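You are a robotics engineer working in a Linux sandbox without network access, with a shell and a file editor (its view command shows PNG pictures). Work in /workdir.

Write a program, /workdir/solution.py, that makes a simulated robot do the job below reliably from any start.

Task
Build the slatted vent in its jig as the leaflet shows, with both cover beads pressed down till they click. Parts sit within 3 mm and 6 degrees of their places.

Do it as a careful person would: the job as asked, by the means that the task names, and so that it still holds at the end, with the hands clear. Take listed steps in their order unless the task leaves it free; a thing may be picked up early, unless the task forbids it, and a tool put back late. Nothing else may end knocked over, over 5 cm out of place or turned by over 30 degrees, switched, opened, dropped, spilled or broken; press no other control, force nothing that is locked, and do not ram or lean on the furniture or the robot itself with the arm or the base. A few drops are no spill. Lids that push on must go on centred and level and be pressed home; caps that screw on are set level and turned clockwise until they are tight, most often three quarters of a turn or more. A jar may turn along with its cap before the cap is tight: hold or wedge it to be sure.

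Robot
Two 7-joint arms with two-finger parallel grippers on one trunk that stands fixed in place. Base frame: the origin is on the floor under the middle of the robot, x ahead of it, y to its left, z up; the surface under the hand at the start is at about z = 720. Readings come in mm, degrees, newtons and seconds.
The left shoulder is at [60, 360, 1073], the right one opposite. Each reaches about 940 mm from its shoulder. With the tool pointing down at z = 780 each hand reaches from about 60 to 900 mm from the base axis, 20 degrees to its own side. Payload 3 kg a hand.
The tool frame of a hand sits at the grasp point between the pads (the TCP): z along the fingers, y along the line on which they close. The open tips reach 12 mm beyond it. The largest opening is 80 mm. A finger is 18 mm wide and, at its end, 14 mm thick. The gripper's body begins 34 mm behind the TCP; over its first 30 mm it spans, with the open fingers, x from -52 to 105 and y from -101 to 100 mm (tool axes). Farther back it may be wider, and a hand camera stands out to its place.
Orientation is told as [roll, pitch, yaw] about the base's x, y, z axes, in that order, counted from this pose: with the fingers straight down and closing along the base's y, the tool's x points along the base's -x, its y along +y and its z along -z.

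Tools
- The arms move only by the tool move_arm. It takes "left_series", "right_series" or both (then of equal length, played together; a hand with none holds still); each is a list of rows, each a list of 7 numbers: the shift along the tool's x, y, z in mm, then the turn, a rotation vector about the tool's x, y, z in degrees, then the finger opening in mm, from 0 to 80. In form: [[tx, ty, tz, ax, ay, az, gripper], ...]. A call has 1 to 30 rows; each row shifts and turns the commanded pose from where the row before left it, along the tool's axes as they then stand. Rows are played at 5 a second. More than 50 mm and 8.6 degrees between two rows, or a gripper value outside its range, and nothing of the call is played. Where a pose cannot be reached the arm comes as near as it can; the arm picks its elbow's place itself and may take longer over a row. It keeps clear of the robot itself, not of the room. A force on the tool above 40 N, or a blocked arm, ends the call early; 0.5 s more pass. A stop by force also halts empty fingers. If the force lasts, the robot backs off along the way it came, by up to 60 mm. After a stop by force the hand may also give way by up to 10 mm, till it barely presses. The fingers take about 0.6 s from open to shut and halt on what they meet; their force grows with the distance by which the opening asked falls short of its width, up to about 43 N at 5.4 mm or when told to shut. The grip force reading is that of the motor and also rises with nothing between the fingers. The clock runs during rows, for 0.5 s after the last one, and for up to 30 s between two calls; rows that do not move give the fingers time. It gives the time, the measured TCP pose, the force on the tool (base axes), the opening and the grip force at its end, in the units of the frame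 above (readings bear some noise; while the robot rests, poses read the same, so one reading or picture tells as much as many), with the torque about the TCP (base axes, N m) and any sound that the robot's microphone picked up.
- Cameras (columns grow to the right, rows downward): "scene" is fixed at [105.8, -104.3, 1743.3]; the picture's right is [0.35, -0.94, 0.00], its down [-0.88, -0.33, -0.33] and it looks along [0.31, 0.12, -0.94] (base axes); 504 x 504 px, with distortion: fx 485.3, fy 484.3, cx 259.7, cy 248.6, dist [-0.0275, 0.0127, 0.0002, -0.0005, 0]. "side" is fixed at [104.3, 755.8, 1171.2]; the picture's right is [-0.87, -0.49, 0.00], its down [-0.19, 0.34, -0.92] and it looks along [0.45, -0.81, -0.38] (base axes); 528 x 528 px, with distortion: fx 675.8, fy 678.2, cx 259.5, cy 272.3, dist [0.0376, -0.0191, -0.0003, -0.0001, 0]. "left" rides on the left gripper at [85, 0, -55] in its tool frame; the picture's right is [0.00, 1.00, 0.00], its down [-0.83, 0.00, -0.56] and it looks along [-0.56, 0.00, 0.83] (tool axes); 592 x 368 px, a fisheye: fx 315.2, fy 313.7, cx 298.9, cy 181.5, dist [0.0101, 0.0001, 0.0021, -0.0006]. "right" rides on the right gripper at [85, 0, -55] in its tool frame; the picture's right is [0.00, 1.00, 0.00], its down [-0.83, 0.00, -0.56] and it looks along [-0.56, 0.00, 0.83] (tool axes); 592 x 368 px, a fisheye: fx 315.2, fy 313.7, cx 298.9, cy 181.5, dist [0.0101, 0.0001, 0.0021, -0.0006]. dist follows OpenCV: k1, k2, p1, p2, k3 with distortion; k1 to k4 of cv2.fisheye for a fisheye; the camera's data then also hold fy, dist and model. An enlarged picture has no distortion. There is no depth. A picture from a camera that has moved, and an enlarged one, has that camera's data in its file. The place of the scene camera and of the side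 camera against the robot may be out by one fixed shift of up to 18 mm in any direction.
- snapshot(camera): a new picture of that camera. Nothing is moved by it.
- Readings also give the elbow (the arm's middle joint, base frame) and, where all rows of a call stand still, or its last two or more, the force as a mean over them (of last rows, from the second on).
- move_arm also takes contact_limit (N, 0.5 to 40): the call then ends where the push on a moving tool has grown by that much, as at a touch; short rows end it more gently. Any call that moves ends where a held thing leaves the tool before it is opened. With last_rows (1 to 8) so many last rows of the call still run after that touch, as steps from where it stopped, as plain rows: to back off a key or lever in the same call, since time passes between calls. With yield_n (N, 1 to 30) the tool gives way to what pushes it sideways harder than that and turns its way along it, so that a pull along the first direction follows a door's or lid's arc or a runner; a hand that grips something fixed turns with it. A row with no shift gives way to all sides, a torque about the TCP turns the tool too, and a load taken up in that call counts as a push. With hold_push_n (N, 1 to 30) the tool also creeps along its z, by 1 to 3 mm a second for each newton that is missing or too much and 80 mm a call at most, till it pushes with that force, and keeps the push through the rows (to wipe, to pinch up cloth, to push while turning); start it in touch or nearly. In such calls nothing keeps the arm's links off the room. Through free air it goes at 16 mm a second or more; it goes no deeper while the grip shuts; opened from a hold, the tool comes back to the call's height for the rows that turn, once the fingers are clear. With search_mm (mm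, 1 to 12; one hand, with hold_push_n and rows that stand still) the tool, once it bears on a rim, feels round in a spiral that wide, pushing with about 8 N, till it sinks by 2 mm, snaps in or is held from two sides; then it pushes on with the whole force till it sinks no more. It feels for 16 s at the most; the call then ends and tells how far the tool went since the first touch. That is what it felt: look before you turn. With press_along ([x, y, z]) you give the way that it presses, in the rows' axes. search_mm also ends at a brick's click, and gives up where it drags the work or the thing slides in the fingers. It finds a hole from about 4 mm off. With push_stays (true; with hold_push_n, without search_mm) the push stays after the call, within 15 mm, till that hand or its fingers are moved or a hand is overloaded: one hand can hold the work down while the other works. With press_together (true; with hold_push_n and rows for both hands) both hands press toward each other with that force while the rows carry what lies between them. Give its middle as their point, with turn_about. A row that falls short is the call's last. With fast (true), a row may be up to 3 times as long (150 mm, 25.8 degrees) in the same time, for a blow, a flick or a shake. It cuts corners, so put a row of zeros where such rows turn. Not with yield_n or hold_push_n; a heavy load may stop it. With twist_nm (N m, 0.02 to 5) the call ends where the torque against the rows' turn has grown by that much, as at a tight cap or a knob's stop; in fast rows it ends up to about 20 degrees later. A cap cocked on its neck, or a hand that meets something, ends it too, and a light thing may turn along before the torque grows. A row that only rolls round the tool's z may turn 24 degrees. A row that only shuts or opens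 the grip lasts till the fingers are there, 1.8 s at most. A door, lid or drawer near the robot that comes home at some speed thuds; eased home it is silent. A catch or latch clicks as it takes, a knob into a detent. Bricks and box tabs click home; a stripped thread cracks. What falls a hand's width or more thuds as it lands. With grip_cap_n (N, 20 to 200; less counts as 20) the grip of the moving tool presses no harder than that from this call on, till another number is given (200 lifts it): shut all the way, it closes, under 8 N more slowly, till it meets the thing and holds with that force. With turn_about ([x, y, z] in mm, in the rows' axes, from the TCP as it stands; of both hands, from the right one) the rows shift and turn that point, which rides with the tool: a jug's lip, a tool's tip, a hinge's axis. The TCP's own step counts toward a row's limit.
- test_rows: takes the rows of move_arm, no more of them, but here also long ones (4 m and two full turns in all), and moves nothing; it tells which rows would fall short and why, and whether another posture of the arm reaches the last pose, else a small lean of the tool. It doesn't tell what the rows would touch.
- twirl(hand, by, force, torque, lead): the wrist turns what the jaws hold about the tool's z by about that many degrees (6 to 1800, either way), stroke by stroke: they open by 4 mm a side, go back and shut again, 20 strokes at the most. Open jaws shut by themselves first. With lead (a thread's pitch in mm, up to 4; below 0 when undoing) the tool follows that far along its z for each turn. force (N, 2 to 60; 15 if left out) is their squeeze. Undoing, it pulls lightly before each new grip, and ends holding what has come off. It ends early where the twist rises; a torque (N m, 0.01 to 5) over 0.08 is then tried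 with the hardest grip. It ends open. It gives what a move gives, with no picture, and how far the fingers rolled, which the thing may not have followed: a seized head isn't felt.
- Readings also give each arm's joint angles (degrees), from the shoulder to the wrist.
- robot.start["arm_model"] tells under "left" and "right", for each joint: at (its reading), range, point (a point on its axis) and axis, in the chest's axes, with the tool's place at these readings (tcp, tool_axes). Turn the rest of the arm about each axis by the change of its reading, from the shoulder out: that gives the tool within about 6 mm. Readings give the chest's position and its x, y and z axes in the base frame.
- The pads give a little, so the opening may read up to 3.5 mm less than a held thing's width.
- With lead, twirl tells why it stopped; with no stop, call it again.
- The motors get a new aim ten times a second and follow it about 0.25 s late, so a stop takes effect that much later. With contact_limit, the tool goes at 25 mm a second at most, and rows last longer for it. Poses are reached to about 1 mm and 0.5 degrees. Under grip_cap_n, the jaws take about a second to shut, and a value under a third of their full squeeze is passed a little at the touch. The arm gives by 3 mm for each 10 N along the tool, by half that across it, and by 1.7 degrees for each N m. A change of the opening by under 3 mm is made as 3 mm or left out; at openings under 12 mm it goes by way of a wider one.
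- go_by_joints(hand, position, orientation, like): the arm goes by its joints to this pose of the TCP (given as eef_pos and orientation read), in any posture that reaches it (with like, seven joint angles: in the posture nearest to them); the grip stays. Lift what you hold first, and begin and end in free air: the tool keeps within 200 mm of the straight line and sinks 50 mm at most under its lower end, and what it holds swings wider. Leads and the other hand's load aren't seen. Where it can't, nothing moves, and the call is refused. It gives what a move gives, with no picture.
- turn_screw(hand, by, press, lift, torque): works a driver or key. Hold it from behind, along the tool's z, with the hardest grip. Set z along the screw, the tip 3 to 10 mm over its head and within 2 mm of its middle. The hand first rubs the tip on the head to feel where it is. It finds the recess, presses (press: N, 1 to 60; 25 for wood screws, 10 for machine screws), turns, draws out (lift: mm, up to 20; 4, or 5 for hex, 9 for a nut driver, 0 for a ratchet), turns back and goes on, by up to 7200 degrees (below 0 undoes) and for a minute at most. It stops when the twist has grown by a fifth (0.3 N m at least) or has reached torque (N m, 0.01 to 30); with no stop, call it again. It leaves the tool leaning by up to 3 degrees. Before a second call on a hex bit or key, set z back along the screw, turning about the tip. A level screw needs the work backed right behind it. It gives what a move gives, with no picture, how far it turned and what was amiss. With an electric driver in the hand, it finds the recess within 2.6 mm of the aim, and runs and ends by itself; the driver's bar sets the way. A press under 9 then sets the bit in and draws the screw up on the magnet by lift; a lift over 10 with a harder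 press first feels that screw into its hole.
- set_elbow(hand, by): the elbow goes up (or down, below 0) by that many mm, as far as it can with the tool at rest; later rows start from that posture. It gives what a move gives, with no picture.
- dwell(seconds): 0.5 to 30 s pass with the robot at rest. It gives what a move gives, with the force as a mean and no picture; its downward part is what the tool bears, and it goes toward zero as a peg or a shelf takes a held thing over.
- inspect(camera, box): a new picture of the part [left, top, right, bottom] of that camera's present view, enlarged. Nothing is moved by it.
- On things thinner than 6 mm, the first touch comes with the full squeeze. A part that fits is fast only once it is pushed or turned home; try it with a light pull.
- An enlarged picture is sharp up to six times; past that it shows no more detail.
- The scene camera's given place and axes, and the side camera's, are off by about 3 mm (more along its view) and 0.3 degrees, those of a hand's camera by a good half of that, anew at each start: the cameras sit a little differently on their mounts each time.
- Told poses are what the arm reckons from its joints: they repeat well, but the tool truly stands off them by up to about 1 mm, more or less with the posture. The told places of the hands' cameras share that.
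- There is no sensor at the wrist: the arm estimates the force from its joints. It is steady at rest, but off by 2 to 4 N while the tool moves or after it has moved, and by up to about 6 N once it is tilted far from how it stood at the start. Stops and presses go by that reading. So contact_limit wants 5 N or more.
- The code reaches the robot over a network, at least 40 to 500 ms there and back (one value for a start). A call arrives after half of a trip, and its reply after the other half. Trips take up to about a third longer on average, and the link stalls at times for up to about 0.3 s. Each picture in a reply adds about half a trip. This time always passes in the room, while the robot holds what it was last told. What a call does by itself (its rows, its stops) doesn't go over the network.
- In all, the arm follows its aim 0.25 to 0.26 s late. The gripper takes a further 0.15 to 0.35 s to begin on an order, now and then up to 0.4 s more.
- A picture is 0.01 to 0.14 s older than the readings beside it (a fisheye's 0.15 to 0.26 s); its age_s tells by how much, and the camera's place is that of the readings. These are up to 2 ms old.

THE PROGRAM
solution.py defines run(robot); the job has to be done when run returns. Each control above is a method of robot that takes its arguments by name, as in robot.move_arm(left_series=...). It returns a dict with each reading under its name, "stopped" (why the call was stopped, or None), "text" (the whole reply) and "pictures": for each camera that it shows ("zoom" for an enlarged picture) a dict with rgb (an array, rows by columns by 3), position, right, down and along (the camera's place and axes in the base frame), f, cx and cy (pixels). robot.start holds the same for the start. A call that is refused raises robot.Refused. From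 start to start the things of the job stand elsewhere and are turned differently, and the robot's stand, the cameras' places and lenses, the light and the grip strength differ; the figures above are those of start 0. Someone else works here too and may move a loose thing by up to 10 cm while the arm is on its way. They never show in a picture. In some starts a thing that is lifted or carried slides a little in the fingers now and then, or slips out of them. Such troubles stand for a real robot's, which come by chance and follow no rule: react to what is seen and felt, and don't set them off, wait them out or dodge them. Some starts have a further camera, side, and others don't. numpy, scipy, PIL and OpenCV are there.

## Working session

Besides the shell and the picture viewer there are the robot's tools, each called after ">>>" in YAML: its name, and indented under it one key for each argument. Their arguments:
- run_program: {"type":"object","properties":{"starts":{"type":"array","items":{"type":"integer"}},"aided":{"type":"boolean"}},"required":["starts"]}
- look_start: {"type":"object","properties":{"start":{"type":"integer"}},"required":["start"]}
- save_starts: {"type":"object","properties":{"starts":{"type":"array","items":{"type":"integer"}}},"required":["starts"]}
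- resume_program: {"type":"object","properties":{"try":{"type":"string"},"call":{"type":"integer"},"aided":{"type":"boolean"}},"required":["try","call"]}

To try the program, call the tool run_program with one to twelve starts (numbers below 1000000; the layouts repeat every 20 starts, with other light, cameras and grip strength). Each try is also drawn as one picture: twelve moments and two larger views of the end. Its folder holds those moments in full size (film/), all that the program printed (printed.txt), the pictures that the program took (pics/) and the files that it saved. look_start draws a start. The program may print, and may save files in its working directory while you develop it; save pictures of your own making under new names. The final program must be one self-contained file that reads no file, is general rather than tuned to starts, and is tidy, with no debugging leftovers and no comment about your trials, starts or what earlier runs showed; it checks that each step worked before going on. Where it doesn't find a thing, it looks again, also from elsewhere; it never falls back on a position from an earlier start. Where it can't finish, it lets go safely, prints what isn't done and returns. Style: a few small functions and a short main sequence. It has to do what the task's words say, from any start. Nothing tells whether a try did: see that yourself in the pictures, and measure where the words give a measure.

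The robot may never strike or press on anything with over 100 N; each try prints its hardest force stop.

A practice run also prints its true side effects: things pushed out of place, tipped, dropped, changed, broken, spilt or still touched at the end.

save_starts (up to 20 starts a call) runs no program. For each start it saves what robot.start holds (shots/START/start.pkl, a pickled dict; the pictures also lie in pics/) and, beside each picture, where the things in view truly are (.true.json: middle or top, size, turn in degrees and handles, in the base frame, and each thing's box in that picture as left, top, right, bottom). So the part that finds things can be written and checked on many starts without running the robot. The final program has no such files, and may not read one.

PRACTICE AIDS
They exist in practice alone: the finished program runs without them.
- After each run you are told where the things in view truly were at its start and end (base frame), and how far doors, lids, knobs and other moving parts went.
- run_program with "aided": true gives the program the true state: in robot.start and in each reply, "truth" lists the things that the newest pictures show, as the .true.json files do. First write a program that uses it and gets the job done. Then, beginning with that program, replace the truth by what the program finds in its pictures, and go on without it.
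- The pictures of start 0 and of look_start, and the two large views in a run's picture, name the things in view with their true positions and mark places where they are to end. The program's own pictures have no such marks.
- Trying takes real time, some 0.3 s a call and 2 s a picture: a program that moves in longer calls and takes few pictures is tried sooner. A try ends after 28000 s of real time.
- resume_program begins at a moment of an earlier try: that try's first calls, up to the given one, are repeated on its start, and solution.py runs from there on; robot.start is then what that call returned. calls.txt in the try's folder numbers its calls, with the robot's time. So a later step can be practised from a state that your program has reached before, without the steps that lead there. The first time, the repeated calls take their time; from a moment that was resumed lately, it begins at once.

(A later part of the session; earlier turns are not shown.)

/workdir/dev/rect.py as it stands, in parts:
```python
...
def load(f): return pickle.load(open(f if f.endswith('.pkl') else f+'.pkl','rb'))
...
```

View /workdir/dev/v.png

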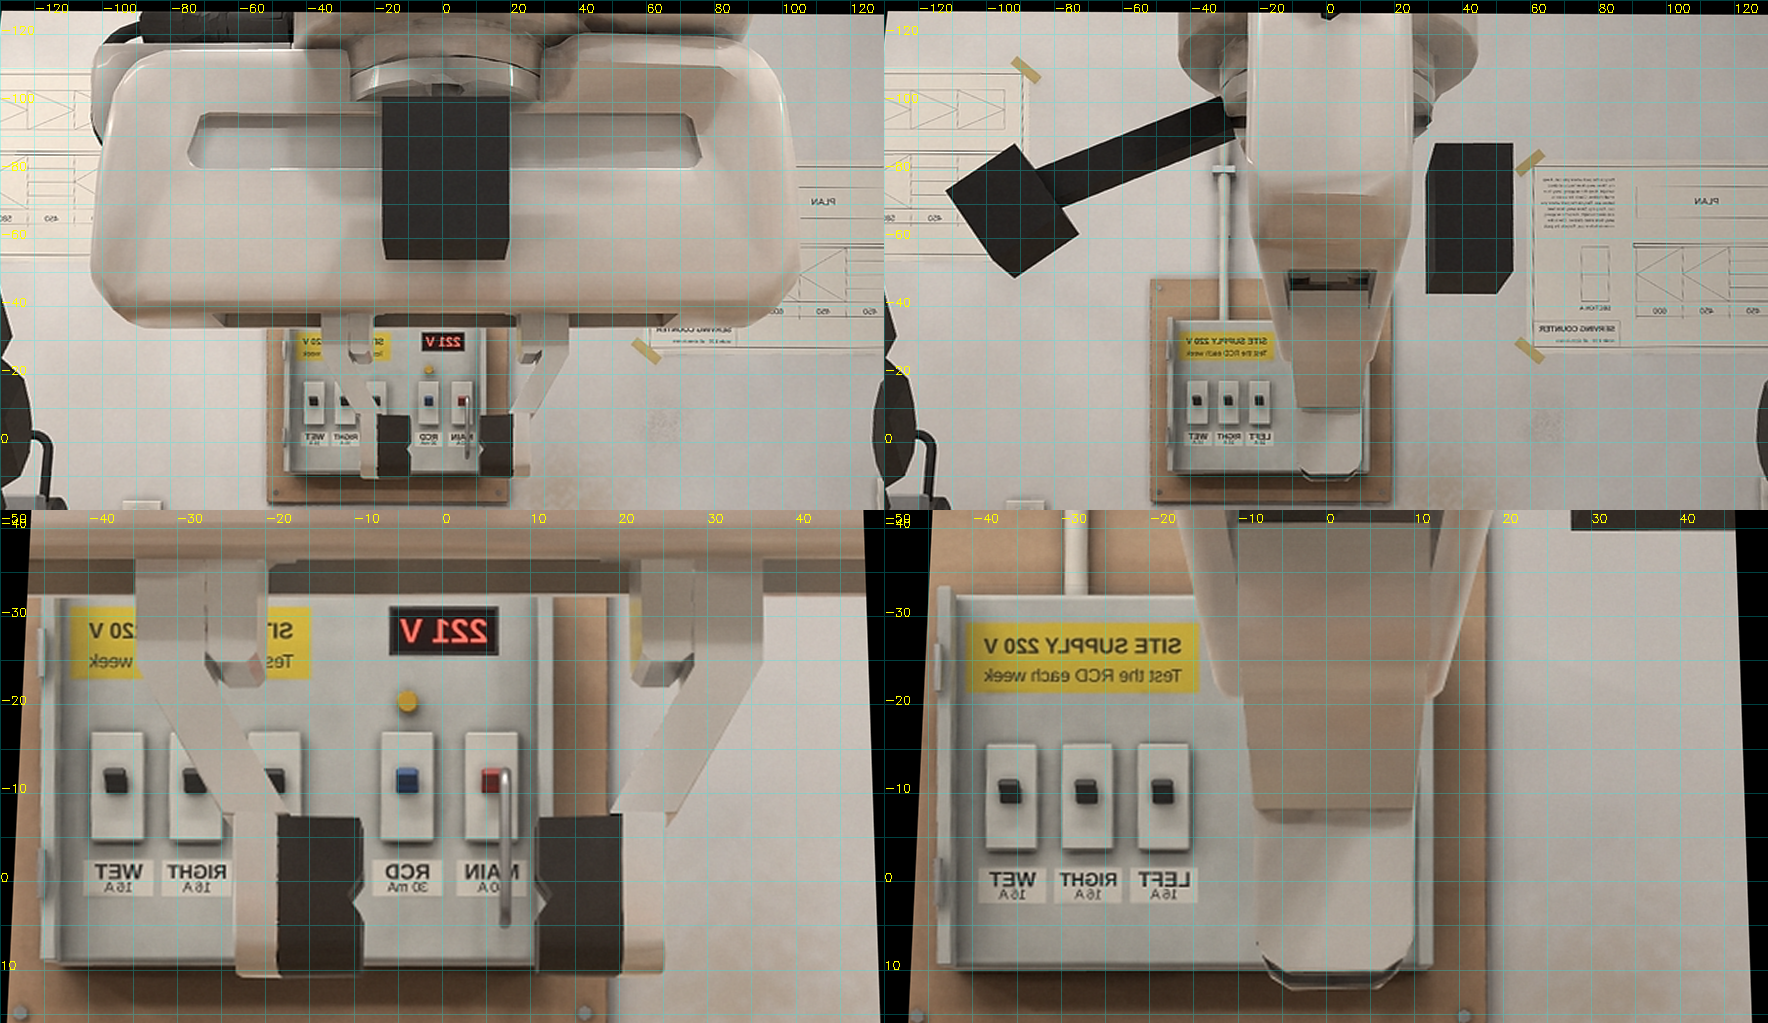

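```bash
cd /workdir; cat > dev/aided.py <<'E'
import numpy as np, cv2, pickle, os
from scipy.spatial.transform import Rotation as Rot
R0 = np.diag([-1.0, 1.0, -1.0])
def pose(p=(0,0,0), rpy=(0,0,0)):
    T=np.eye(4); T[:3,:3]=Rot.from_euler('xyz',rpy,degrees=True).as_matrix(); T[:3,3]=p; return T
DOWN=pose(rpy=(0,180,0)); inv=np.linalg.inv
def rv(T): return Rot.from_matrix(T[:3,:3]).as_rotvec(degrees=True)
def up(T,d): return pose((0,0,d))@T
class Lost(Exception): pass
class Arm:
    def __init__(s, robot, hand):
        s.robot,s.hand=robot,hand; s.read(robot.start); s.g=80
    def read(s,r):
        s.r=r; s.T=pose(r[s.hand+'_eef_pos'],r[s.hand+'_orientation'])@DOWN; s.w=r[s.hand+'_gripper_width']; s.f=np.array(r[s.hand+'_ft_force'])
        for l in r['text'].split('\n'):
            if 'sound' in l or 'click' in l or 'thud' in l: print('   SOUND',l)
    def go(s,*Ts,g=None,step=40,still=0,**kw):
        if g is not None: s.g=g
        rows=[]; A=s.T
        for T in Ts:
            D=inv(A)@T; w=rv(D); n=int(max(1,np.ceil(np.linalg.norm(D[:3,3])/step),np.ceil(np.linalg.norm(w)/8)))
            for i in range(n): rows.append([*Rot.from_rotvec(w*i/n,degrees=True).inv().apply(D[:3,3]/n),*(w/n),s.g])
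            A=T
        rows+=[[0,0,0,0,0,0,s.g]]*still
        for i in range(0,len(rows),30):
            r=s.robot.move_arm(**{s.hand+'_series':np.array(rows[i:i+30],float).tolist()},**kw); s.read(r)
            if r['stopped']:
                if 'contact_limit' not in kw or 'left the tool' in r['stopped']: print('   STOP',r['stopped'][:90],np.round(s.T[:3,3]),r['time'])
                if 'left the tool' in r['stopped']: raise Lost()
                return r['stopped']
    def settle(s,T,tol=.35,half=70,n=8):
        for i in range(n):
            s.go(T); D=inv(T)@s.T
            e=max(np.linalg.norm((D@[x,0,30,1]-[x,0,30,1])[:2]) for x in(-half,half))
            if e<tol: break
        return i,round(e,2)
N=[0]
def shot(a,name,boxes=()):
    r=a.robot.snapshot(camera=a.hand); ps=[r['pictures'][a.hand]]; tr=r.get('truth')
    for b in boxes: ps.append(a.robot.inspect(camera=a.hand,box=b)['pictures']['zoom'])
    for p in ps: p['rgb']=cv2.imencode('.png',p['rgb'][:,:,::-1])[1]
    N[0]+=1
    pickle.dump(dict(pics=ps,T=a.T,w=a.w,hand=a.hand,truth=tr),open(f'd{N[0]:03d}_{name}.pkl','wb'))
    return tr
WIDE=[116,0,476,360]
def things(tr,name): return [t for t in tr if t['name']==name]
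def fmt(t): return f"{t['centre']} yaw {t['yaw']} tilt {t['tilt']} z {t['foot_top_z']}"
def nearest(tr,name,p): return min(things(tr,name),key=lambda t:np.linalg.norm(np.array(t['centre'])-p))
def wrap(a,c,m=180): return (a-c+m/2)%m-m/2+c
def pick(a,name,t,yaw0,depth,width,off):
    for k in range(4):
        yaw=wrap(t['yaw']+off,yaw0); top=t['foot_top_z'][0]+HEIGHT[name]
        P=pose([*t['centre'][:2],top],(0,0,yaw))
        a.go(up(a.T,max(0,880-a.T[2,3])),up(P,100)@DOWN,up(P,70)@DOWN,g=width+12)
        t2=nearest(shot(a,'hover_'+name.split()[-1],[WIDE]),name,t['centre'])
        if np.linalg.norm(np.array(t2['centre'])-t['centre'])<1.5: break
        print('   MOVED',name,fmt(t),'->',fmt(t2)); t=t2
    a.go(up(P,20)@DOWN); a.go(up(P,-depth)@DOWN,step=10,contact_limit=10); a.go(a.T,g=0,still=2)
    t2=nearest(shot(a,'grip_'+name.split()[-1]),name,t['centre'])
    print('  grip',name,a.w,a.r[a.hand+'_gripper_force'],fmt(t),'->',fmt(t2))
    G=inv(pose([*t['centre'][:2],top],(0,0,yaw)))@a.T; G[1,3]=0; G[:3,:3]=DOWN[:3,:3]
    a.go(up(a.T,75),step=25)
    return G
HEIGHT={'far vent stile':36,'dovetailed rail':35.5,'vent slat':35,'walnut cover bead':9}
def report(a,name,tag,P):
    t=nearest(shot(a,tag+'_'+name.split()[-1],[WIDE]),name,a.T[:3,3]); print('  ',tag,fmt(t),'want top',np.round(P[:3,3],1)); return t
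def insert(a,name,P,G,entry,least):
    a.go(up(a.T,max(0,860-a.T[2,3])),up(P,entry+40)@G,up(P,entry+5)@G); a.go(up(P,entry+5)@G)
    report(a,name,'held',inv(G@inv(a.T)))
    for d in [(0,0),(0,.6),(0,-.6),(.7,0),(-.7,0),(0,1.2),(0,-1.2),(.8,.8),(-.8,.8),(.8,-.8),(-.8,-.8)]:
        Q=P@pose((*d,0))
        e=a.settle(up(Q,entry+1.5)@G); a.go(up(Q,-1)@G,step=3,contact_limit=7)
        left=(a.T@inv(G))[2,3]-P[2,3]; print('   try',d,e,'left',round(left,1),a.f)
        if left<least: break
    report(a,name,'down',P)
def run(robot):
    np.set_printoptions(precision=2,suppress=True,linewidth=200)
    L,R=Arm(robot,'left'),Arm(robot,'right')
    PARK={'left':pose((400,480,1000))@DOWN,'right':pose((400,-480,1000))@DOWN}
    for a in (L,R): a.go(PARK[a.hand])
    r=robot.snapshot(camera='scene'); tr=r['truth']; pickle.dump(r,open('scene.pkl','wb'))
    B=np.array([*things(tr,'vent kit board')[0]['centre'][:2],737.]); F=pose(B+[-60,0,0])
    try:
        t=things(tr,'far vent stile')[0]; flip=t['yaw']>0
        a=L if t['centre'][1]>-5 else R; y0=-90 if a is L else 90
        a.go(F@pose((0,0,200))@DOWN); shot(a,'survey',[WIDE])
        G=pick(a,'far vent stile',t,-y0 if flip else y0,8,20,0)
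        if flip: a.go(F@pose((0,0,140))@DOWN)
        insert(a,'far vent stile',F@pose((75,0,36),(0,0,y0)),G,12,2)
        a.go(a.T,g=34,still=2); a.go(up(a.T,80))
        if a is L: L.go(PARK['left'])
        for y in (-108,108):
            R.go(F@pose((0,0,200))@DOWN); shot(R,'survey',[WIDE]); R.go(PARK['right'])
            tr=robot.snapshot(camera='scene')['truth']
            t=max([t for t in things(tr,'dovetailed rail') if t['centre'][1]<B[1]-130],key=lambda t:t['centre'][1])
            G=pick(R,'dovetailed rail',t,0,2,18,90)
            insert(R,'dovetailed rail',F@pose((0,y,35.5)),G,36,3)
            R.go(R.T,g=30,still=2); R.go(up(R.T,80))
        R.go(PARK['right'])
        for k,y in enumerate([-28.6,-58.6,-88.6,61.4,31.4,1.4]):
            L.go(F@pose((0,0,180))@DOWN); shot(L,'survey',[WIDE])
            t=dict(centre=list(B+[-115+42*k,235,17]),yaw=0,tilt=0,foot_top_z=[737,772])
            G=pick(L,'vent slat',t,-90,-2,6,90)
            tip=F@pose((0,y+.5,36),(30,0,0))
            P=tip@pose((0,0,35+5))
            L.go(up(P,40)@G,P@G); L.go(P@G); report(L,'vent slat','held',inv(G@inv(L.T)))
            for d in (0,.7,-.7,1.4,-1.4):
                e=L.settle(tip@pose((d,0,35+3.5))@G,tol=.5); L.go(tip@pose((d,0,35-10))@G,step=2,contact_limit=6)
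                deep=35-(inv(tip)@L.T@inv(G))[2,3]; print('   try',d,e,'deep',round(deep,1),L.f)
                if deep>4: break
            L.go(L.T,g=20,still=3); L.go(L.T@pose((0,0,-15)),up(L.T@pose((0,0,-15)),30)); report(L,'vent slat','down',F@pose((0,y+13.6,19.6)))
        L.go(F@pose((0,0,180))@DOWN); shot(L,'survey',[WIDE]); L.go(PARK['left'])
        for x,y in ((75,-258),(-75,-305)):
            t=dict(centre=list(B+[-20,y,16]),yaw=0,tilt=0,foot_top_z=[749,758])
            G=pick(R,'walnut cover bead',t,0,-4.5,22,0)
            P=F@pose((x,0,45),(0,0,90))
            insert(R,'walnut cover bead',P,G,8,6)
            R.go(R.T,g=34,still=2); R.go(up(R.T,25)); report(R,'walnut cover bead','set',P); R.go(R.T,g=0,still=2)
            for u in (-60,60):
                Q=P@pose((u,0,12))@DOWN; R.go(up(Q,12)); R.go(up(Q,-12),step=2,contact_limit=30); print('   press',R.T[2,3]-Q[2,3],R.f); R.go(up(Q,15))
            R.go(up(R.T,60)); report(R,'walnut cover bead','pressed',P)
        R.go(F@pose((0,0,200))@DOWN); shot(R,'survey',[WIDE]); R.go(PARK['right'])
    except Lost:
        a=L if L.g==0 else R
        a.go(a.T,still=5); tr=shot(a,'lost',[WIDE]); a.go(up(a.T,60)); tr=shot(a,'lost',[WIDE])
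        for t in tr:
            if t['name'] in HEIGHT and np.linalg.norm(np.array(t['centre'])[:2]-a.T[:2,3])<60: print('LOST',t['name'],fmt(t))
E
cp dev/aided.py solution.py
```

```text
(no output)
```

>>> run_program:
  starts: [3]
  aided: true

```text
start 3: the program crashed; ended at 5 s after 3 calls; force stops 0; side effects: none; picture: runs/007_start3/film.png
truly, at the start (base frame, mm): far vent stile middle [710.0, -10.0, 759.0], turned -90.0 degrees; dovetailed rail middle [527.0, -200.0, 755.0], turned -90.0 degrees; dovetailed rail middle [693.0, -200.0, 755.0], turned -90.0 degrees; vent slat middle [495.0, 225.0, 754.0], turned 0.0 degrees; vent slat middle [537.0, 225.0, 754.0], turned 0.0 degrees; vent slat middle [579.0, 225.0, 754.0], turned 0.0 degrees; vent slat middle [621.0, 225.0, 754.0], turned 0.0 degrees; vent slat middle [663.0, 225.0, 754.0], turned 0.0 degrees; vent slat middle [705.0, 225.0, 754.0], turned 0.0 degrees; walnut cover bead middle [590.0, -268.0, 753.0], turned 0.0 degrees; walnut cover bead middle [590.0, -315.0, 753.0], turned 0.0 degrees; folded orange t-shirt middle [620.0, 561.0, 749.0], turned -89.0 degrees; vent kit board middle [610.0, -10.0, 734.0], turned -90.0 degrees; near vent stile middle [475.0, -10.0, 759.0], turned -90.0 degrees; folded orange t-shirt middle [626.0, 553.0, 729.0], turned -91.0 degrees; vent leaflet middle [911.0, -22.0, 853.0], turned -95.0 degrees
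truly, at the end (base frame, mm): far vent stile middle [710.0, -10.0, 759.0], turned -90.0 degrees; dovetailed rail middle [527.0, -200.0, 755.0], turned -90.0 degrees; dovetailed rail middle [693.0, -200.0, 755.0], turned -90.0 degrees; vent slat middle [495.0, 225.0, 754.0], turned 0.0 degrees; vent slat middle [537.0, 225.0, 754.0], turned 0.0 degrees; vent slat middle [579.0, 225.0, 754.0], turned 0.0 degrees; vent slat middle [621.0, 225.0, 754.0], turned 0.0 degrees; vent slat middle [663.0, 225.0, 754.0], turned 0.0 degrees; vent slat middle [705.0, 225.0, 754.0], turned 0.0 degrees; walnut cover bead middle [590.0, -268.0, 753.0], turned 0.0 degrees; walnut cover bead middle [590.0, -315.0, 753.0], turned 0.0 degrees; folded orange t-shirt middle [620.0, 561.0, 749.0], turned -89.0 degrees; folded orange t-shirt middle [626.0, 553.0, 729.0], turned -91.0 degrees
Traceback (most recent call last):
  File "solution.py", line 82, in run
    B=np.array([*things(tr,'vent kit board')[0]['centre'][:2],737.]); F=pose(B+[-60,0,0])
                 ~~~~~~~~~~~~~~~~~~~~~~~~~~~^^^
IndexError: list index out of range
```

```bash
cd /workdir; cat runs/007*/printed.txt
```

```text
Traceback (most recent call last):
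  File "solution.py", line 82, in run
    B=np.array([*things(tr,'vent kit board')[0]['centre'][:2],737.]); F=pose(B+[-60,0,0])
                 ~~~~~~~~~~~~~~~~~~~~~~~~~~~^^^
IndexError: list index out of range
```

```bash
cd /workdir/runs/007*; python3 -c "
import pickle,cv2
r=pickle.load(open('scene.pkl','rb')); cv2.imwrite('/workdir/dev/v.png',r['pictures']['scene']['rgb'][:,:,::-1]); print([t['name'] for t in r['truth']])"
```

```text
['far vent stile', 'dovetailed rail', 'dovetailed rail', 'vent slat', 'vent slat', 'vent slat', 'vent slat', 'vent slat', 'vent slat', 'walnut cover bead', 'walnut cover bead', 'folded orange t-shirt', 'folded orange t-shirt']
```

View /workdir/dev/v.png

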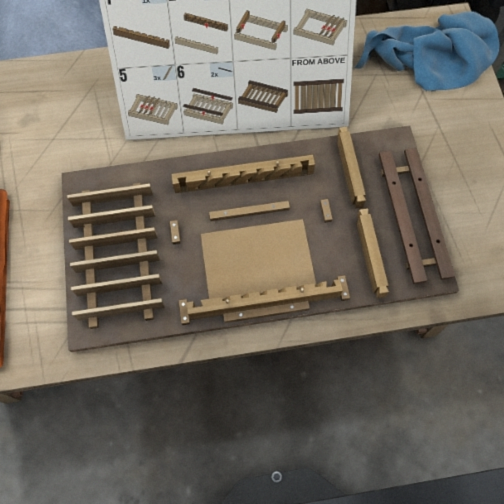

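```bash
cd /workdir; python3 - <<'E'
s=open('dev/aided.py').read()
s=s.replace("B=np.array([*things(tr,'vent kit board')[0]['centre'][:2],737.]);","c=min(things(tr,'vent slat'),key=lambda t:t['centre'][0])['centre']; B=np.array([c[0]+115,c[1]-235,737.]);")
open('dev/aided.py','w').write(s)
E
cp dev/aided.py solution.py
```

```text
(no output)
```

>>> run_program:
  starts: [3]
  aided: true

```text
start 3: the program ran to its end; ended at 335 s after 320 calls; force stops 0; side effects: none; picture: runs/008_start3/film.png
truly, at the start (base frame, mm): far vent stile middle [710.0, -10.0, 759.0], turned -90.0 degrees; dovetailed rail middle [527.0, -200.0, 755.0], turned -90.0 degrees; dovetailed rail middle [693.0, -200.0, 755.0], turned -90.0 degrees; vent slat middle [495.0, 225.0, 754.0], turned 0.0 degrees; vent slat middle [537.0, 225.0, 754.0], turned 0.0 degrees; vent slat middle [579.0, 225.0, 754.0], turned 0.0 degrees; vent slat middle [621.0, 225.0, 754.0], turned 0.0 degrees; vent slat middle [663.0, 225.0, 754.0], turned 0.0 degrees; vent slat middle [705.0, 225.0, 754.0], turned 0.0 degrees; walnut cover bead middle [590.0, -268.0, 753.0], turned 0.0 degrees; walnut cover bead middle [590.0, -315.0, 753.0], turned 0.0 degrees; folded orange t-shirt middle [620.0, 561.0, 749.0], turned -89.0 degrees; vent kit board middle [610.0, -10.0, 734.0], turned -90.0 degrees; near vent stile middle [475.0, -10.0, 759.0], turned -90.0 degrees; folded orange t-shirt middle [626.0, 553.0, 729.0], turned -91.0 degrees; vent leaflet middle [911.0, -22.0, 853.0], turned -95.0 degrees
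truly, at the end (base frame, mm): far vent stile middle [626.0, -10.0, 759.0], turned -90.0 degrees; dovetailed rail middle [550.0, -118.0, 755.0], turned -90.0 degrees; dovetailed rail middle [626.0, -170.0, 755.0], turned -90.0 degrees; vent slat middle [550.0, -25.0, 756.0], turned 90.0 degrees; vent slat middle [550.0, -55.0, 756.0], turned 90.0 degrees; vent slat middle [550.0, -85.0, 756.0], turned 90.0 degrees; vent slat middle [551.0, 65.0, 756.0], turned 90.0 degrees; vent slat middle [550.0, 35.0, 756.0], turned 90.0 degrees; vent slat middle [550.0, 5.0, 756.0], turned 90.0 degrees; walnut cover bead middle [626.0, -10.0, 778.0], turned 90.0 degrees; walnut cover bead middle [475.0, -10.0, 778.0], turned 90.0 degrees; folded orange t-shirt middle [620.0, 561.0, 749.0], turned -89.0 degrees; folded orange t-shirt middle [626.0, 553.0, 729.0], turned -91.0 degrees
 0 z [737, 772] -> [622.0, 224.0, 755.0] yaw 0.0 tilt 1 z [737.0, 772.0]
   held [551.0, 41.0, 792.0] yaw 90.0 tilt 29 z [775.0, 809.0] want top [549.7  32.2 806.9]
   try 0 (7, np.float64(0.88)) deep 9.6 [ 1.  -0.8  2.6]
   down [551.0, 64.0, 756.0] yaw 90.0 tilt 40 z [741.0, 772.0] want top [550.   65.  756.6]
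  grip vent slat 5.0 44.2 [np.float64(663.0), np.float64(225.0), np.float64(754.0)] yaw 0 tilt 0 z [737, 772] -> [664.0, 225.0, 755.0] yaw 0.0 tilt 1 z [737.0, 772.0]
   held [549.0, 11.0, 792.0] yaw 90.0 tilt 29 z [775.0, 809.0] want top [549.6   2.2 807.6]
   try 0 (5, np.float64(0.35)) deep 9.2 [ 2.3 -0.1  1.7]
   down [550.0, -26.0, 756.0] yaw 90.0 tilt 40 z [741.0, 772.0] want top [550.   35.  756.6]
  grip vent slat 5.0 43.8 [np.float64(705.0), np.float64(225.0), np.float64(754.0)] yaw 0 tilt 0 z [737, 772] -> [704.0, 225.0, 755.0] yaw 0.0 tilt 1 z [737.0, 772.0]
   held [549.0, -20.0, 793.0] yaw 90.0 tilt 31 z [776.0, 809.0] want top [549.1 -28.3 807.7]
   try 0 (3, np.float64(0.33)) deep 10.4 [ 1.4 -2.6  0.4]
   down [550.0, -26.0, 756.0] yaw 90.0 tilt 40 z [741.0, 772.0] want top [550.    5.  756.6]
  grip walnut cover bead 21.0 44.4 [np.float64(590.0), np.float64(-268.0), np.float64(753.0)] yaw 0 tilt 0 z [749, 758] -> [590.0, -269.0, 754.0] yaw 0.0 tilt 0 z [749.0, 758.0]
   held [624.0, -10.0, 790.0] yaw 90.0 tilt 0 z [786.0, 795.0] want top [624.6 -10.1 794.8]
   try (0, 0) (7, np.float64(1.22)) left 1.5 [-0.8 -1.2  1.6]
   down [625.0, -10.0, 779.0] yaw 90.0 tilt 0 z [774.0, 783.0] want top [625. -10. 782.]
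   set [625.0, -10.0, 779.0] yaw 90.0 tilt 0 z [774.0, 783.0] want top [625. -10. 782.]
   press 1.2000000000000455 [-2.   0.1  1.2]
   press 1.3999999999999773 [-9.  -9.  25.8]
   pressed [626.0, -10.0, 778.0] yaw 90.0 tilt 0 z [773.0, 782.0] want top [625. -10. 782.]
  grip walnut cover bead 21.0 44.5 [np.float64(590.0), np.float64(-315.0), np.float64(753.0)] yaw 0 tilt 0 z [749, 758] -> [590.0, -316.0, 754.0] yaw 0.0 tilt 0 z [749.0, 758.0]
   held [474.0, -9.0, 790.0] yaw 90.0 tilt 0 z [785.0, 795.0] want top [474.3  -9.4 794.8]
   try (0, 0) (7, np.float64(1.21)) left 1.4 [-1.5 -1.7  4.8]
   down [475.0, -10.0, 779.0] yaw 90.0 tilt 0 z [774.0, 783.0] want top [475. -10. 782.]
   set [475.0, -10.0, 779.0] yaw 90.0 tilt 0 z [774.0, 783.0] want top [475. -10. 782.]
   press 1.0 [-1.3 -1.1  2. ]
   press 1.2000000000000455 [-1.7 -1.8  1.3]
   pressed [475.0, -10.0, 778.0] yaw 90.0 tilt 0 z [773.0, 782.0] want top [475. -10. 782.]
```

```bash
cd /workdir; cat runs/008*/printed.txt
```

```text
  grip far vent stile 20.0 44.0 [710.0, -10.0, 759.0] yaw -90.0 tilt 0 z [737.0, 781.0] -> [709.0, -10.0, 759.0] yaw -90.0 tilt 0 z [737.0, 781.0]
   held [624.0, -10.0, 775.0] yaw -90.0 tilt 1 z [752.0, 798.0] want top [624.8 -10.  789.2]
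   try (0, 0) (7, np.float64(0.73)) left -0.2 [-0.4 -1.   3.6]
   down [625.0, -10.0, 759.0] yaw -90.0 tilt 0 z [737.0, 781.0] want top [625. -10. 773.]
  grip dovetailed rail 17.4 44.4 [527.0, -200.0, 755.0] yaw -90.0 tilt 0 z [737.0, 772.0] -> [527.0, -200.0, 755.0] yaw -90.0 tilt 0 z [737.0, 773.0]
   held [550.0, -118.0, 796.0] yaw -90.0 tilt 0 z [778.0, 814.0] want top [ 549.9 -117.4  813.7]
   try (0, 0) (7, np.float64(1.16)) left 0.1 [ 0.8 -0.3  2.4]
   down [549.0, -119.0, 755.0] yaw -90.0 tilt 0 z [737.0, 773.0] want top [ 550.  -118.   772.5]
  grip dovetailed rail 0.0 30.7 [693.0, -200.0, 755.0] yaw -90.0 tilt 0 z [737.0, 772.0] -> [626.0, -170.0, 755.0] yaw -90.0 tilt 0 z [737.0, 772.0]
   held [549.0, -119.0, 755.0] yaw -90.0 tilt 0 z [737.0, 773.0] want top [550.6  97.2 813.3]
   try (0, 0) (7, np.float64(1.24)) left -0.6 [-1.3 -1.3  0.7]
   down [549.0, -119.0, 755.0] yaw -90.0 tilt 0 z [737.0, 773.0] want top [550.   98.  772.5]
  grip vent slat 5.0 43.9 [np.float64(495.0), np.float64(225.0), np.float64(754.0)] yaw 0 tilt 0 z [737, 772] -> [495.0, 224.0, 755.0] yaw 0.0 tilt 1 z [737.0, 772.0]
   held [551.0, -49.0, 792.0] yaw 90.0 tilt 31 z [775.0, 809.0] want top [550.1 -57.7 806.9]
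   try 0 (0, np.float64(0.43)) deep 9.2 [ 0.6 -0.6  1.8]
   down [550.0, -26.0, 756.0] yaw 90.0 tilt 40 z [741.0, 772.0] want top [550.  -25.  756.6]
  grip vent slat 5.0 44.2 [np.float64(537.0), np.float64(225.0), np.float64(754.0)] yaw 0 tilt 0 z [737, 772] -> [537.0, 225.0, 755.0] yaw 0.0 tilt 1 z [737.0, 772.0]
   held [550.0, -78.0, 789.0] yaw 90.0 tilt 30 z [772.0, 806.0] want top [549.6 -87.5 806.7]
   try 0 (0, np.float64(0.39)) deep 8.8 [-0.2 -0.3  5.6]
   down [550.0, -55.0, 756.0] yaw 90.0 tilt 40 z [741.0, 772.0] want top [550.  -55.  756.6]
  grip vent slat 5.0 44.0 [np.float64(579.0), np.float64(225.0), np.float64(754.0)] yaw 0 tilt 0 z [737, 772] -> [579.0, 225.0, 755.0] yaw 0.0 tilt 1 z [737.0, 772.0]
   held [549.0, -107.0, 787.0] yaw 90.0 tilt 30 z [770.0, 804.0] want top [ 549.7 -118.4  806.7]
   try 0 (5, np.float64(0.47)) deep 8.6 [ 3.3 -1.   4.9]
   down [550.0, -85.0, 756.0] yaw 90.0 tilt 40 z [741.0, 772.0] want top [550.  -85.  756.6]
  grip vent slat 5.0 44.4 [np.float64(621.0), np.float64(225.0), np.float64(754.0)] yaw 0 tilt 0 z [737, 772] -> [622.0, 224.0, 755.0] yaw 0.0 tilt 1 z [737.0, 772.0]
   held [551.0, 41.0, 792.0] yaw 90.0 tilt 29 z [775.0, 809.0] want top [549.7  32.2 806.9]
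   try 0 (7, np.float64(0.88)) deep 9.6 [ 1.  -0.8  2.6]
   down [551.0, 64.0, 756.0] yaw 90.0 tilt 40 z [741.0, 772.0] want top [550.   65.  756.6]
  grip vent slat 5.0 44.2 [np.float64(663.0), np.float64(225.0), np.float64(754.0)] yaw 0 tilt 0 z [737, 772] -> [664.0, 225.0, 755.0] yaw 0.0 tilt 1 z [737.0, 772.0]
   held [549.0, 11.0, 792.0] yaw 90.0 tilt 29 z [775.0, 809.0] want top [549.6   2.2 807.6]
   try 0 (5, np.float64(0.35)) deep 9.2 [ 2.3 -0.1  1.7]
   down [550.0, -26.0, 756.0] yaw 90.0 tilt 40 z [741.0, 772.0] want top [550.   35.  756.6]
  grip vent slat 5.0 43.8 [np.float64(705.0), np.float64(225.0), np.float64(754.0)] yaw 0 tilt 0 z [737, 772] -> [704.0, 225.0, 755.0] yaw 0.0 tilt 1 z [737.0, 772.0]
   held [549.0, -20.0, 793.0] yaw 90.0 tilt 31 z [776.0, 809.0] want top [549.1 -28.3 807.7]
   try 0 (3, np.float64(0.33)) deep 10.4 [ 1.4 -2.6  0.4]
   down [550.0, -26.0, 756.0] yaw 90.0 tilt 40 z [741.0, 772.0] want top [550.    5.  756.6]
  grip walnut cover bead 21.0 44.4 [np.float64(590.0), np.float64(-268.0), np.float64(753.0)] yaw 0 tilt 0 z [749, 758] -> [590.0, -269.0, 754.0] yaw 0.0 tilt 0 z [749.0, 758.0]
   held [624.0, -10.0, 790.0] yaw 90.0 tilt 0 z [786.0, 795.0] want top [624.6 -10.1 794.8]
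   try (0, 0) (7, np.float64(1.22)) left 1.5 [-0.8 -1.2  1.6]
   down [625.0, -10.0, 779.0] yaw 90.0 tilt 0 z [774.0, 783.0] want top [625. -10. 782.]
   set [625.0, -10.0, 779.0] yaw 90.0 tilt 0 z [774.0, 783.0] want top [625. -10. 782.]
   press 1.2000000000000455 [-2.   0.1  1.2]
   press 1.3999999999999773 [-9.  -9.  25.8]
   pressed [626.0, -10.0, 778.0] yaw 90.0 tilt 0 z [773.0, 782.0] want top [625. -10. 782.]
  grip walnut cover bead 21.0 44.5 [np.float64(590.0), np.float64(-315.0), np.float64(753.0)] yaw 0 tilt 0 z [749, 758] -> [590.0, -316.0, 754.0] yaw 0.0 tilt 0 z [749.0, 758.0]
   held [474.0, -9.0, 790.0] yaw 90.0 tilt 0 z [785.0, 795.0] want top [474.3  -9.4 794.8]
   try (0, 0) (7, np.float64(1.21)) left 1.4 [-1.5 -1.7  4.8]
   down [475.0, -10.0, 779.0] yaw 90.0 tilt 0 z [774.0, 783.0] want top [475. -10. 782.]
   set [475.0, -10.0, 779.0] yaw 90.0 tilt 0 z [774.0, 783.0] want top [475. -10. 782.]
   press 1.0 [-1.3 -1.1  2. ]
   press 1.2000000000000455 [-1.7 -1.8  1.3]
   pressed [475.0, -10.0, 778.0] yaw 90.0 tilt 0 z [773.0, 782.0] want top [475. -10. 782.]
```

```bash
cd /workdir; python3 - <<'E'
s=open('dev/aided.py').read()
s=s.replace("""            if 'sound' in l or 'click' in l or 'thud' in l: print('   SOUND',l)""","""            if not l.startswith(('time','left','right','chest','stopped')): print('   TEXT',l,[k for k in r if not k.startswith(('left','right','chest'))])""")
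s=s.replace("""        for i in range(n):
            s.go(T); D=inv(T)@s.T""","""        for i in range(n):
            D=inv(s.T)@T; k=1 if i==0 else .6; M=np.eye(4); M[:3,3]=D[:3,3]*k; M[:3,:3]=Rot.from_rotvec(rv(D)*k,degrees=True).as_matrix()
            s.go(s.T@M); D=inv(T)@s.T""").replace("tol=.35,half=70,n=8","tol=.5,half=70,n=5").replace("return i,round(e,2)","return i,round(float(e),2)")
s=s.replace("""def pick(a,name,t,yaw0,depth,width,off):""","""def carry(a,name,t,yaw0,depth,width,off,then):
    for k in range(4):
        try:
            G=pick(a,name,t,yaw0,depth,width,off); then(G); return
        except Lost:
            a.go(a.T,still=3); shot(a,'lost'); a.go(up(a.T,50),g=40); tr=shot(a,'lost',[WIDE])
            tr=tr+a.robot.snapshot(camera='scene')['truth']
            known=[np.array(x['centre']) for x in SEEN if x['name']==name and np.linalg.norm(np.array(x['centre'])-t['centre'])>3]
            c=[x for x in things(tr,name) if all(np.linalg.norm(np.array(x['centre'])-q)>4 for q in known)]
            if not c: print('LOST unseen'); raise
            t=min(c,key=lambda x:np.linalg.norm(np.array(x['centre'])-a.T[:3,3])); print('LOST',name,fmt(t))
            if t['tilt']>3: raise
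SEEN=[]
def pick(a,name,t,yaw0,depth,width,off):""")
s=s.replace("""    r=a.robot.snapshot(camera=a.hand); ps=[r['pictures'][a.hand]]; tr=r.get('truth')
""","""    r=a.robot.snapshot(camera=a.hand); ps=[r['pictures'][a.hand]]; tr=r.get('truth')
    if name.startswith(('survey','down','pressed')): SEEN.extend(x for x in tr if x['name'] in HEIGHT)
""")
s=s.replace("""    print('  grip',name,a.w,a.r[a.hand+'_gripper_force'],fmt(t),'->',fmt(t2))
""","""    if a.w<width-3: print('  EMPTY',name,a.w,fmt(t),'->',fmt(t2)); raise Lost()
    if np.linalg.norm(np.array(t2['centre'])-t['centre'])>2.5: print('  MOVEDGRIP',name,fmt(t),'->',fmt(t2)); t=t2
""")
s=s.replace("""print('  ',tag,fmt(t),'want top',np.round(P[:3,3],1)); return t""","""
    d=np.array(t['centre'])-(P@[0,0,-HEIGHT[name]/2+4*(name[0]=='f'),1])[:3]
    print('  ',tag,name.split()[-1],np.round(d,0),'yaw',t['yaw'],'tilt',t['tilt'],'OFF' if np.abs(d).max()>2 else ''); return t""").replace("name,a.T[:3,3]); \n","name,(P@[0,0,-HEIGHT[name]/2,1])[:3])\n")
i=s.index("        G=pick(a,'far vent stile'")
s=s[:i]+'''        SEEN.extend(tr)
        def stile(G):
            if flip: a.go(F@pose((0,0,140))@DOWN)
            insert(a,'far vent stile',F@pose((75,0,36),(0,0,y0)),G,12,2)
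        carry(a,'far vent stile',t,-y0 if flip else y0,8,20,0,stile)
        a.go(a.T,g=34,still=2); a.go(up(a.T,80))
        if a is L: L.go(PARK['left'])
        for y in (-108,108):
            R.go(F@pose((0,0,200))@DOWN); shot(R,'survey',[WIDE]); R.go(PARK['right'])
            tr=robot.snapshot(camera='scene')['truth']
            t=max([t for t in things(tr,'dovetailed rail') if t['centre'][1]<B[1]-130],key=lambda t:t['centre'][1])
            carry(R,'dovetailed rail',t,0,0,18,90,lambda G:insert(R,'dovetailed rail',F@pose((0,y,35.5)),G,36,3))
            R.go(R.T,g=30,still=2); R.go(up(R.T,80))
        R.go(PARK['right'])
        def slat(G):
            tip=F@pose((0,y+.5,36),(30,0,0))
            P=tip@pose((0,0,35+5))
            L.go(up(P,40)@G,P@G); report(L,'vent slat','held',inv(G@inv(L.T)))
            for d in (0,.7,-.7,1.4,-1.4):
                e=L.settle(tip@pose((d,0,35+3.5))@G,tol=.7); L.go(tip@pose((d,0,35-10))@G,step=2,contact_limit=6)
                deep=35-(inv(tip)@L.T@inv(G))[2,3]
                if d or deep<7: print('   try',d,e,'deep',round(deep,1),L.f)
                if deep>4: break
        for k,y in enumerate([-28.6,-58.6,-88.6,61.4,31.4,1.4]):
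            t=dict(centre=(B+[-115+42*k,235,17]).tolist(),yaw=0,tilt=0,foot_top_z=[737,772])
            carry(L,'vent slat',t,-90,-2,6,90,slat)
            L.go(L.T,g=20,still=3); L.go(L.T@pose((0,0,-15)),up(L.T@pose((0,0,-15)),30)); report(L,'vent slat','down',F@pose((0,y+13.6,19.6),(40,0,0))@pose((0,0,17.5)))
        L.go(F@pose((0,0,180))@DOWN); shot(L,'survey',[WIDE]); L.go(PARK['left'])
        for x,y in ((75,-258),(-75,-305)):
            t=dict(centre=(B+[-20,y,16]).tolist(),yaw=0,tilt=0,foot_top_z=[749,758])
            P=F@pose((x,0,45),(0,0,90))
            carry(R,'walnut cover bead',t,0,-4.5,22,0,lambda G:insert(R,'walnut cover bead',P,G,8,6))
            R.go(R.T,g=34,still=2); R.go(up(R.T,25)); R.go(R.T,g=0,still=2)
            for u in (-60,60):
                Q=P@pose((u,0,12))@DOWN; R.go(up(Q,12)); R.go(up(Q,-12),step=2,contact_limit=30); print('   press',round(R.T[2,3]-Q[2,3],1),R.f,R.r['stopped']); R.go(up(Q,15))
            R.go(up(R.T,60)); report(R,'walnut cover bead','pressed',P)
        R.go(F@pose((0,0,200))@DOWN); shot(R,'survey',[WIDE]); R.go(PARK['right'])
    except Lost:
        print('gave up')
'''
open('dev/aided.py','w').write(s)
E
cp dev/aided.py solution.py; python3 -m py_compile solution.py
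```

```text
(no output)
```

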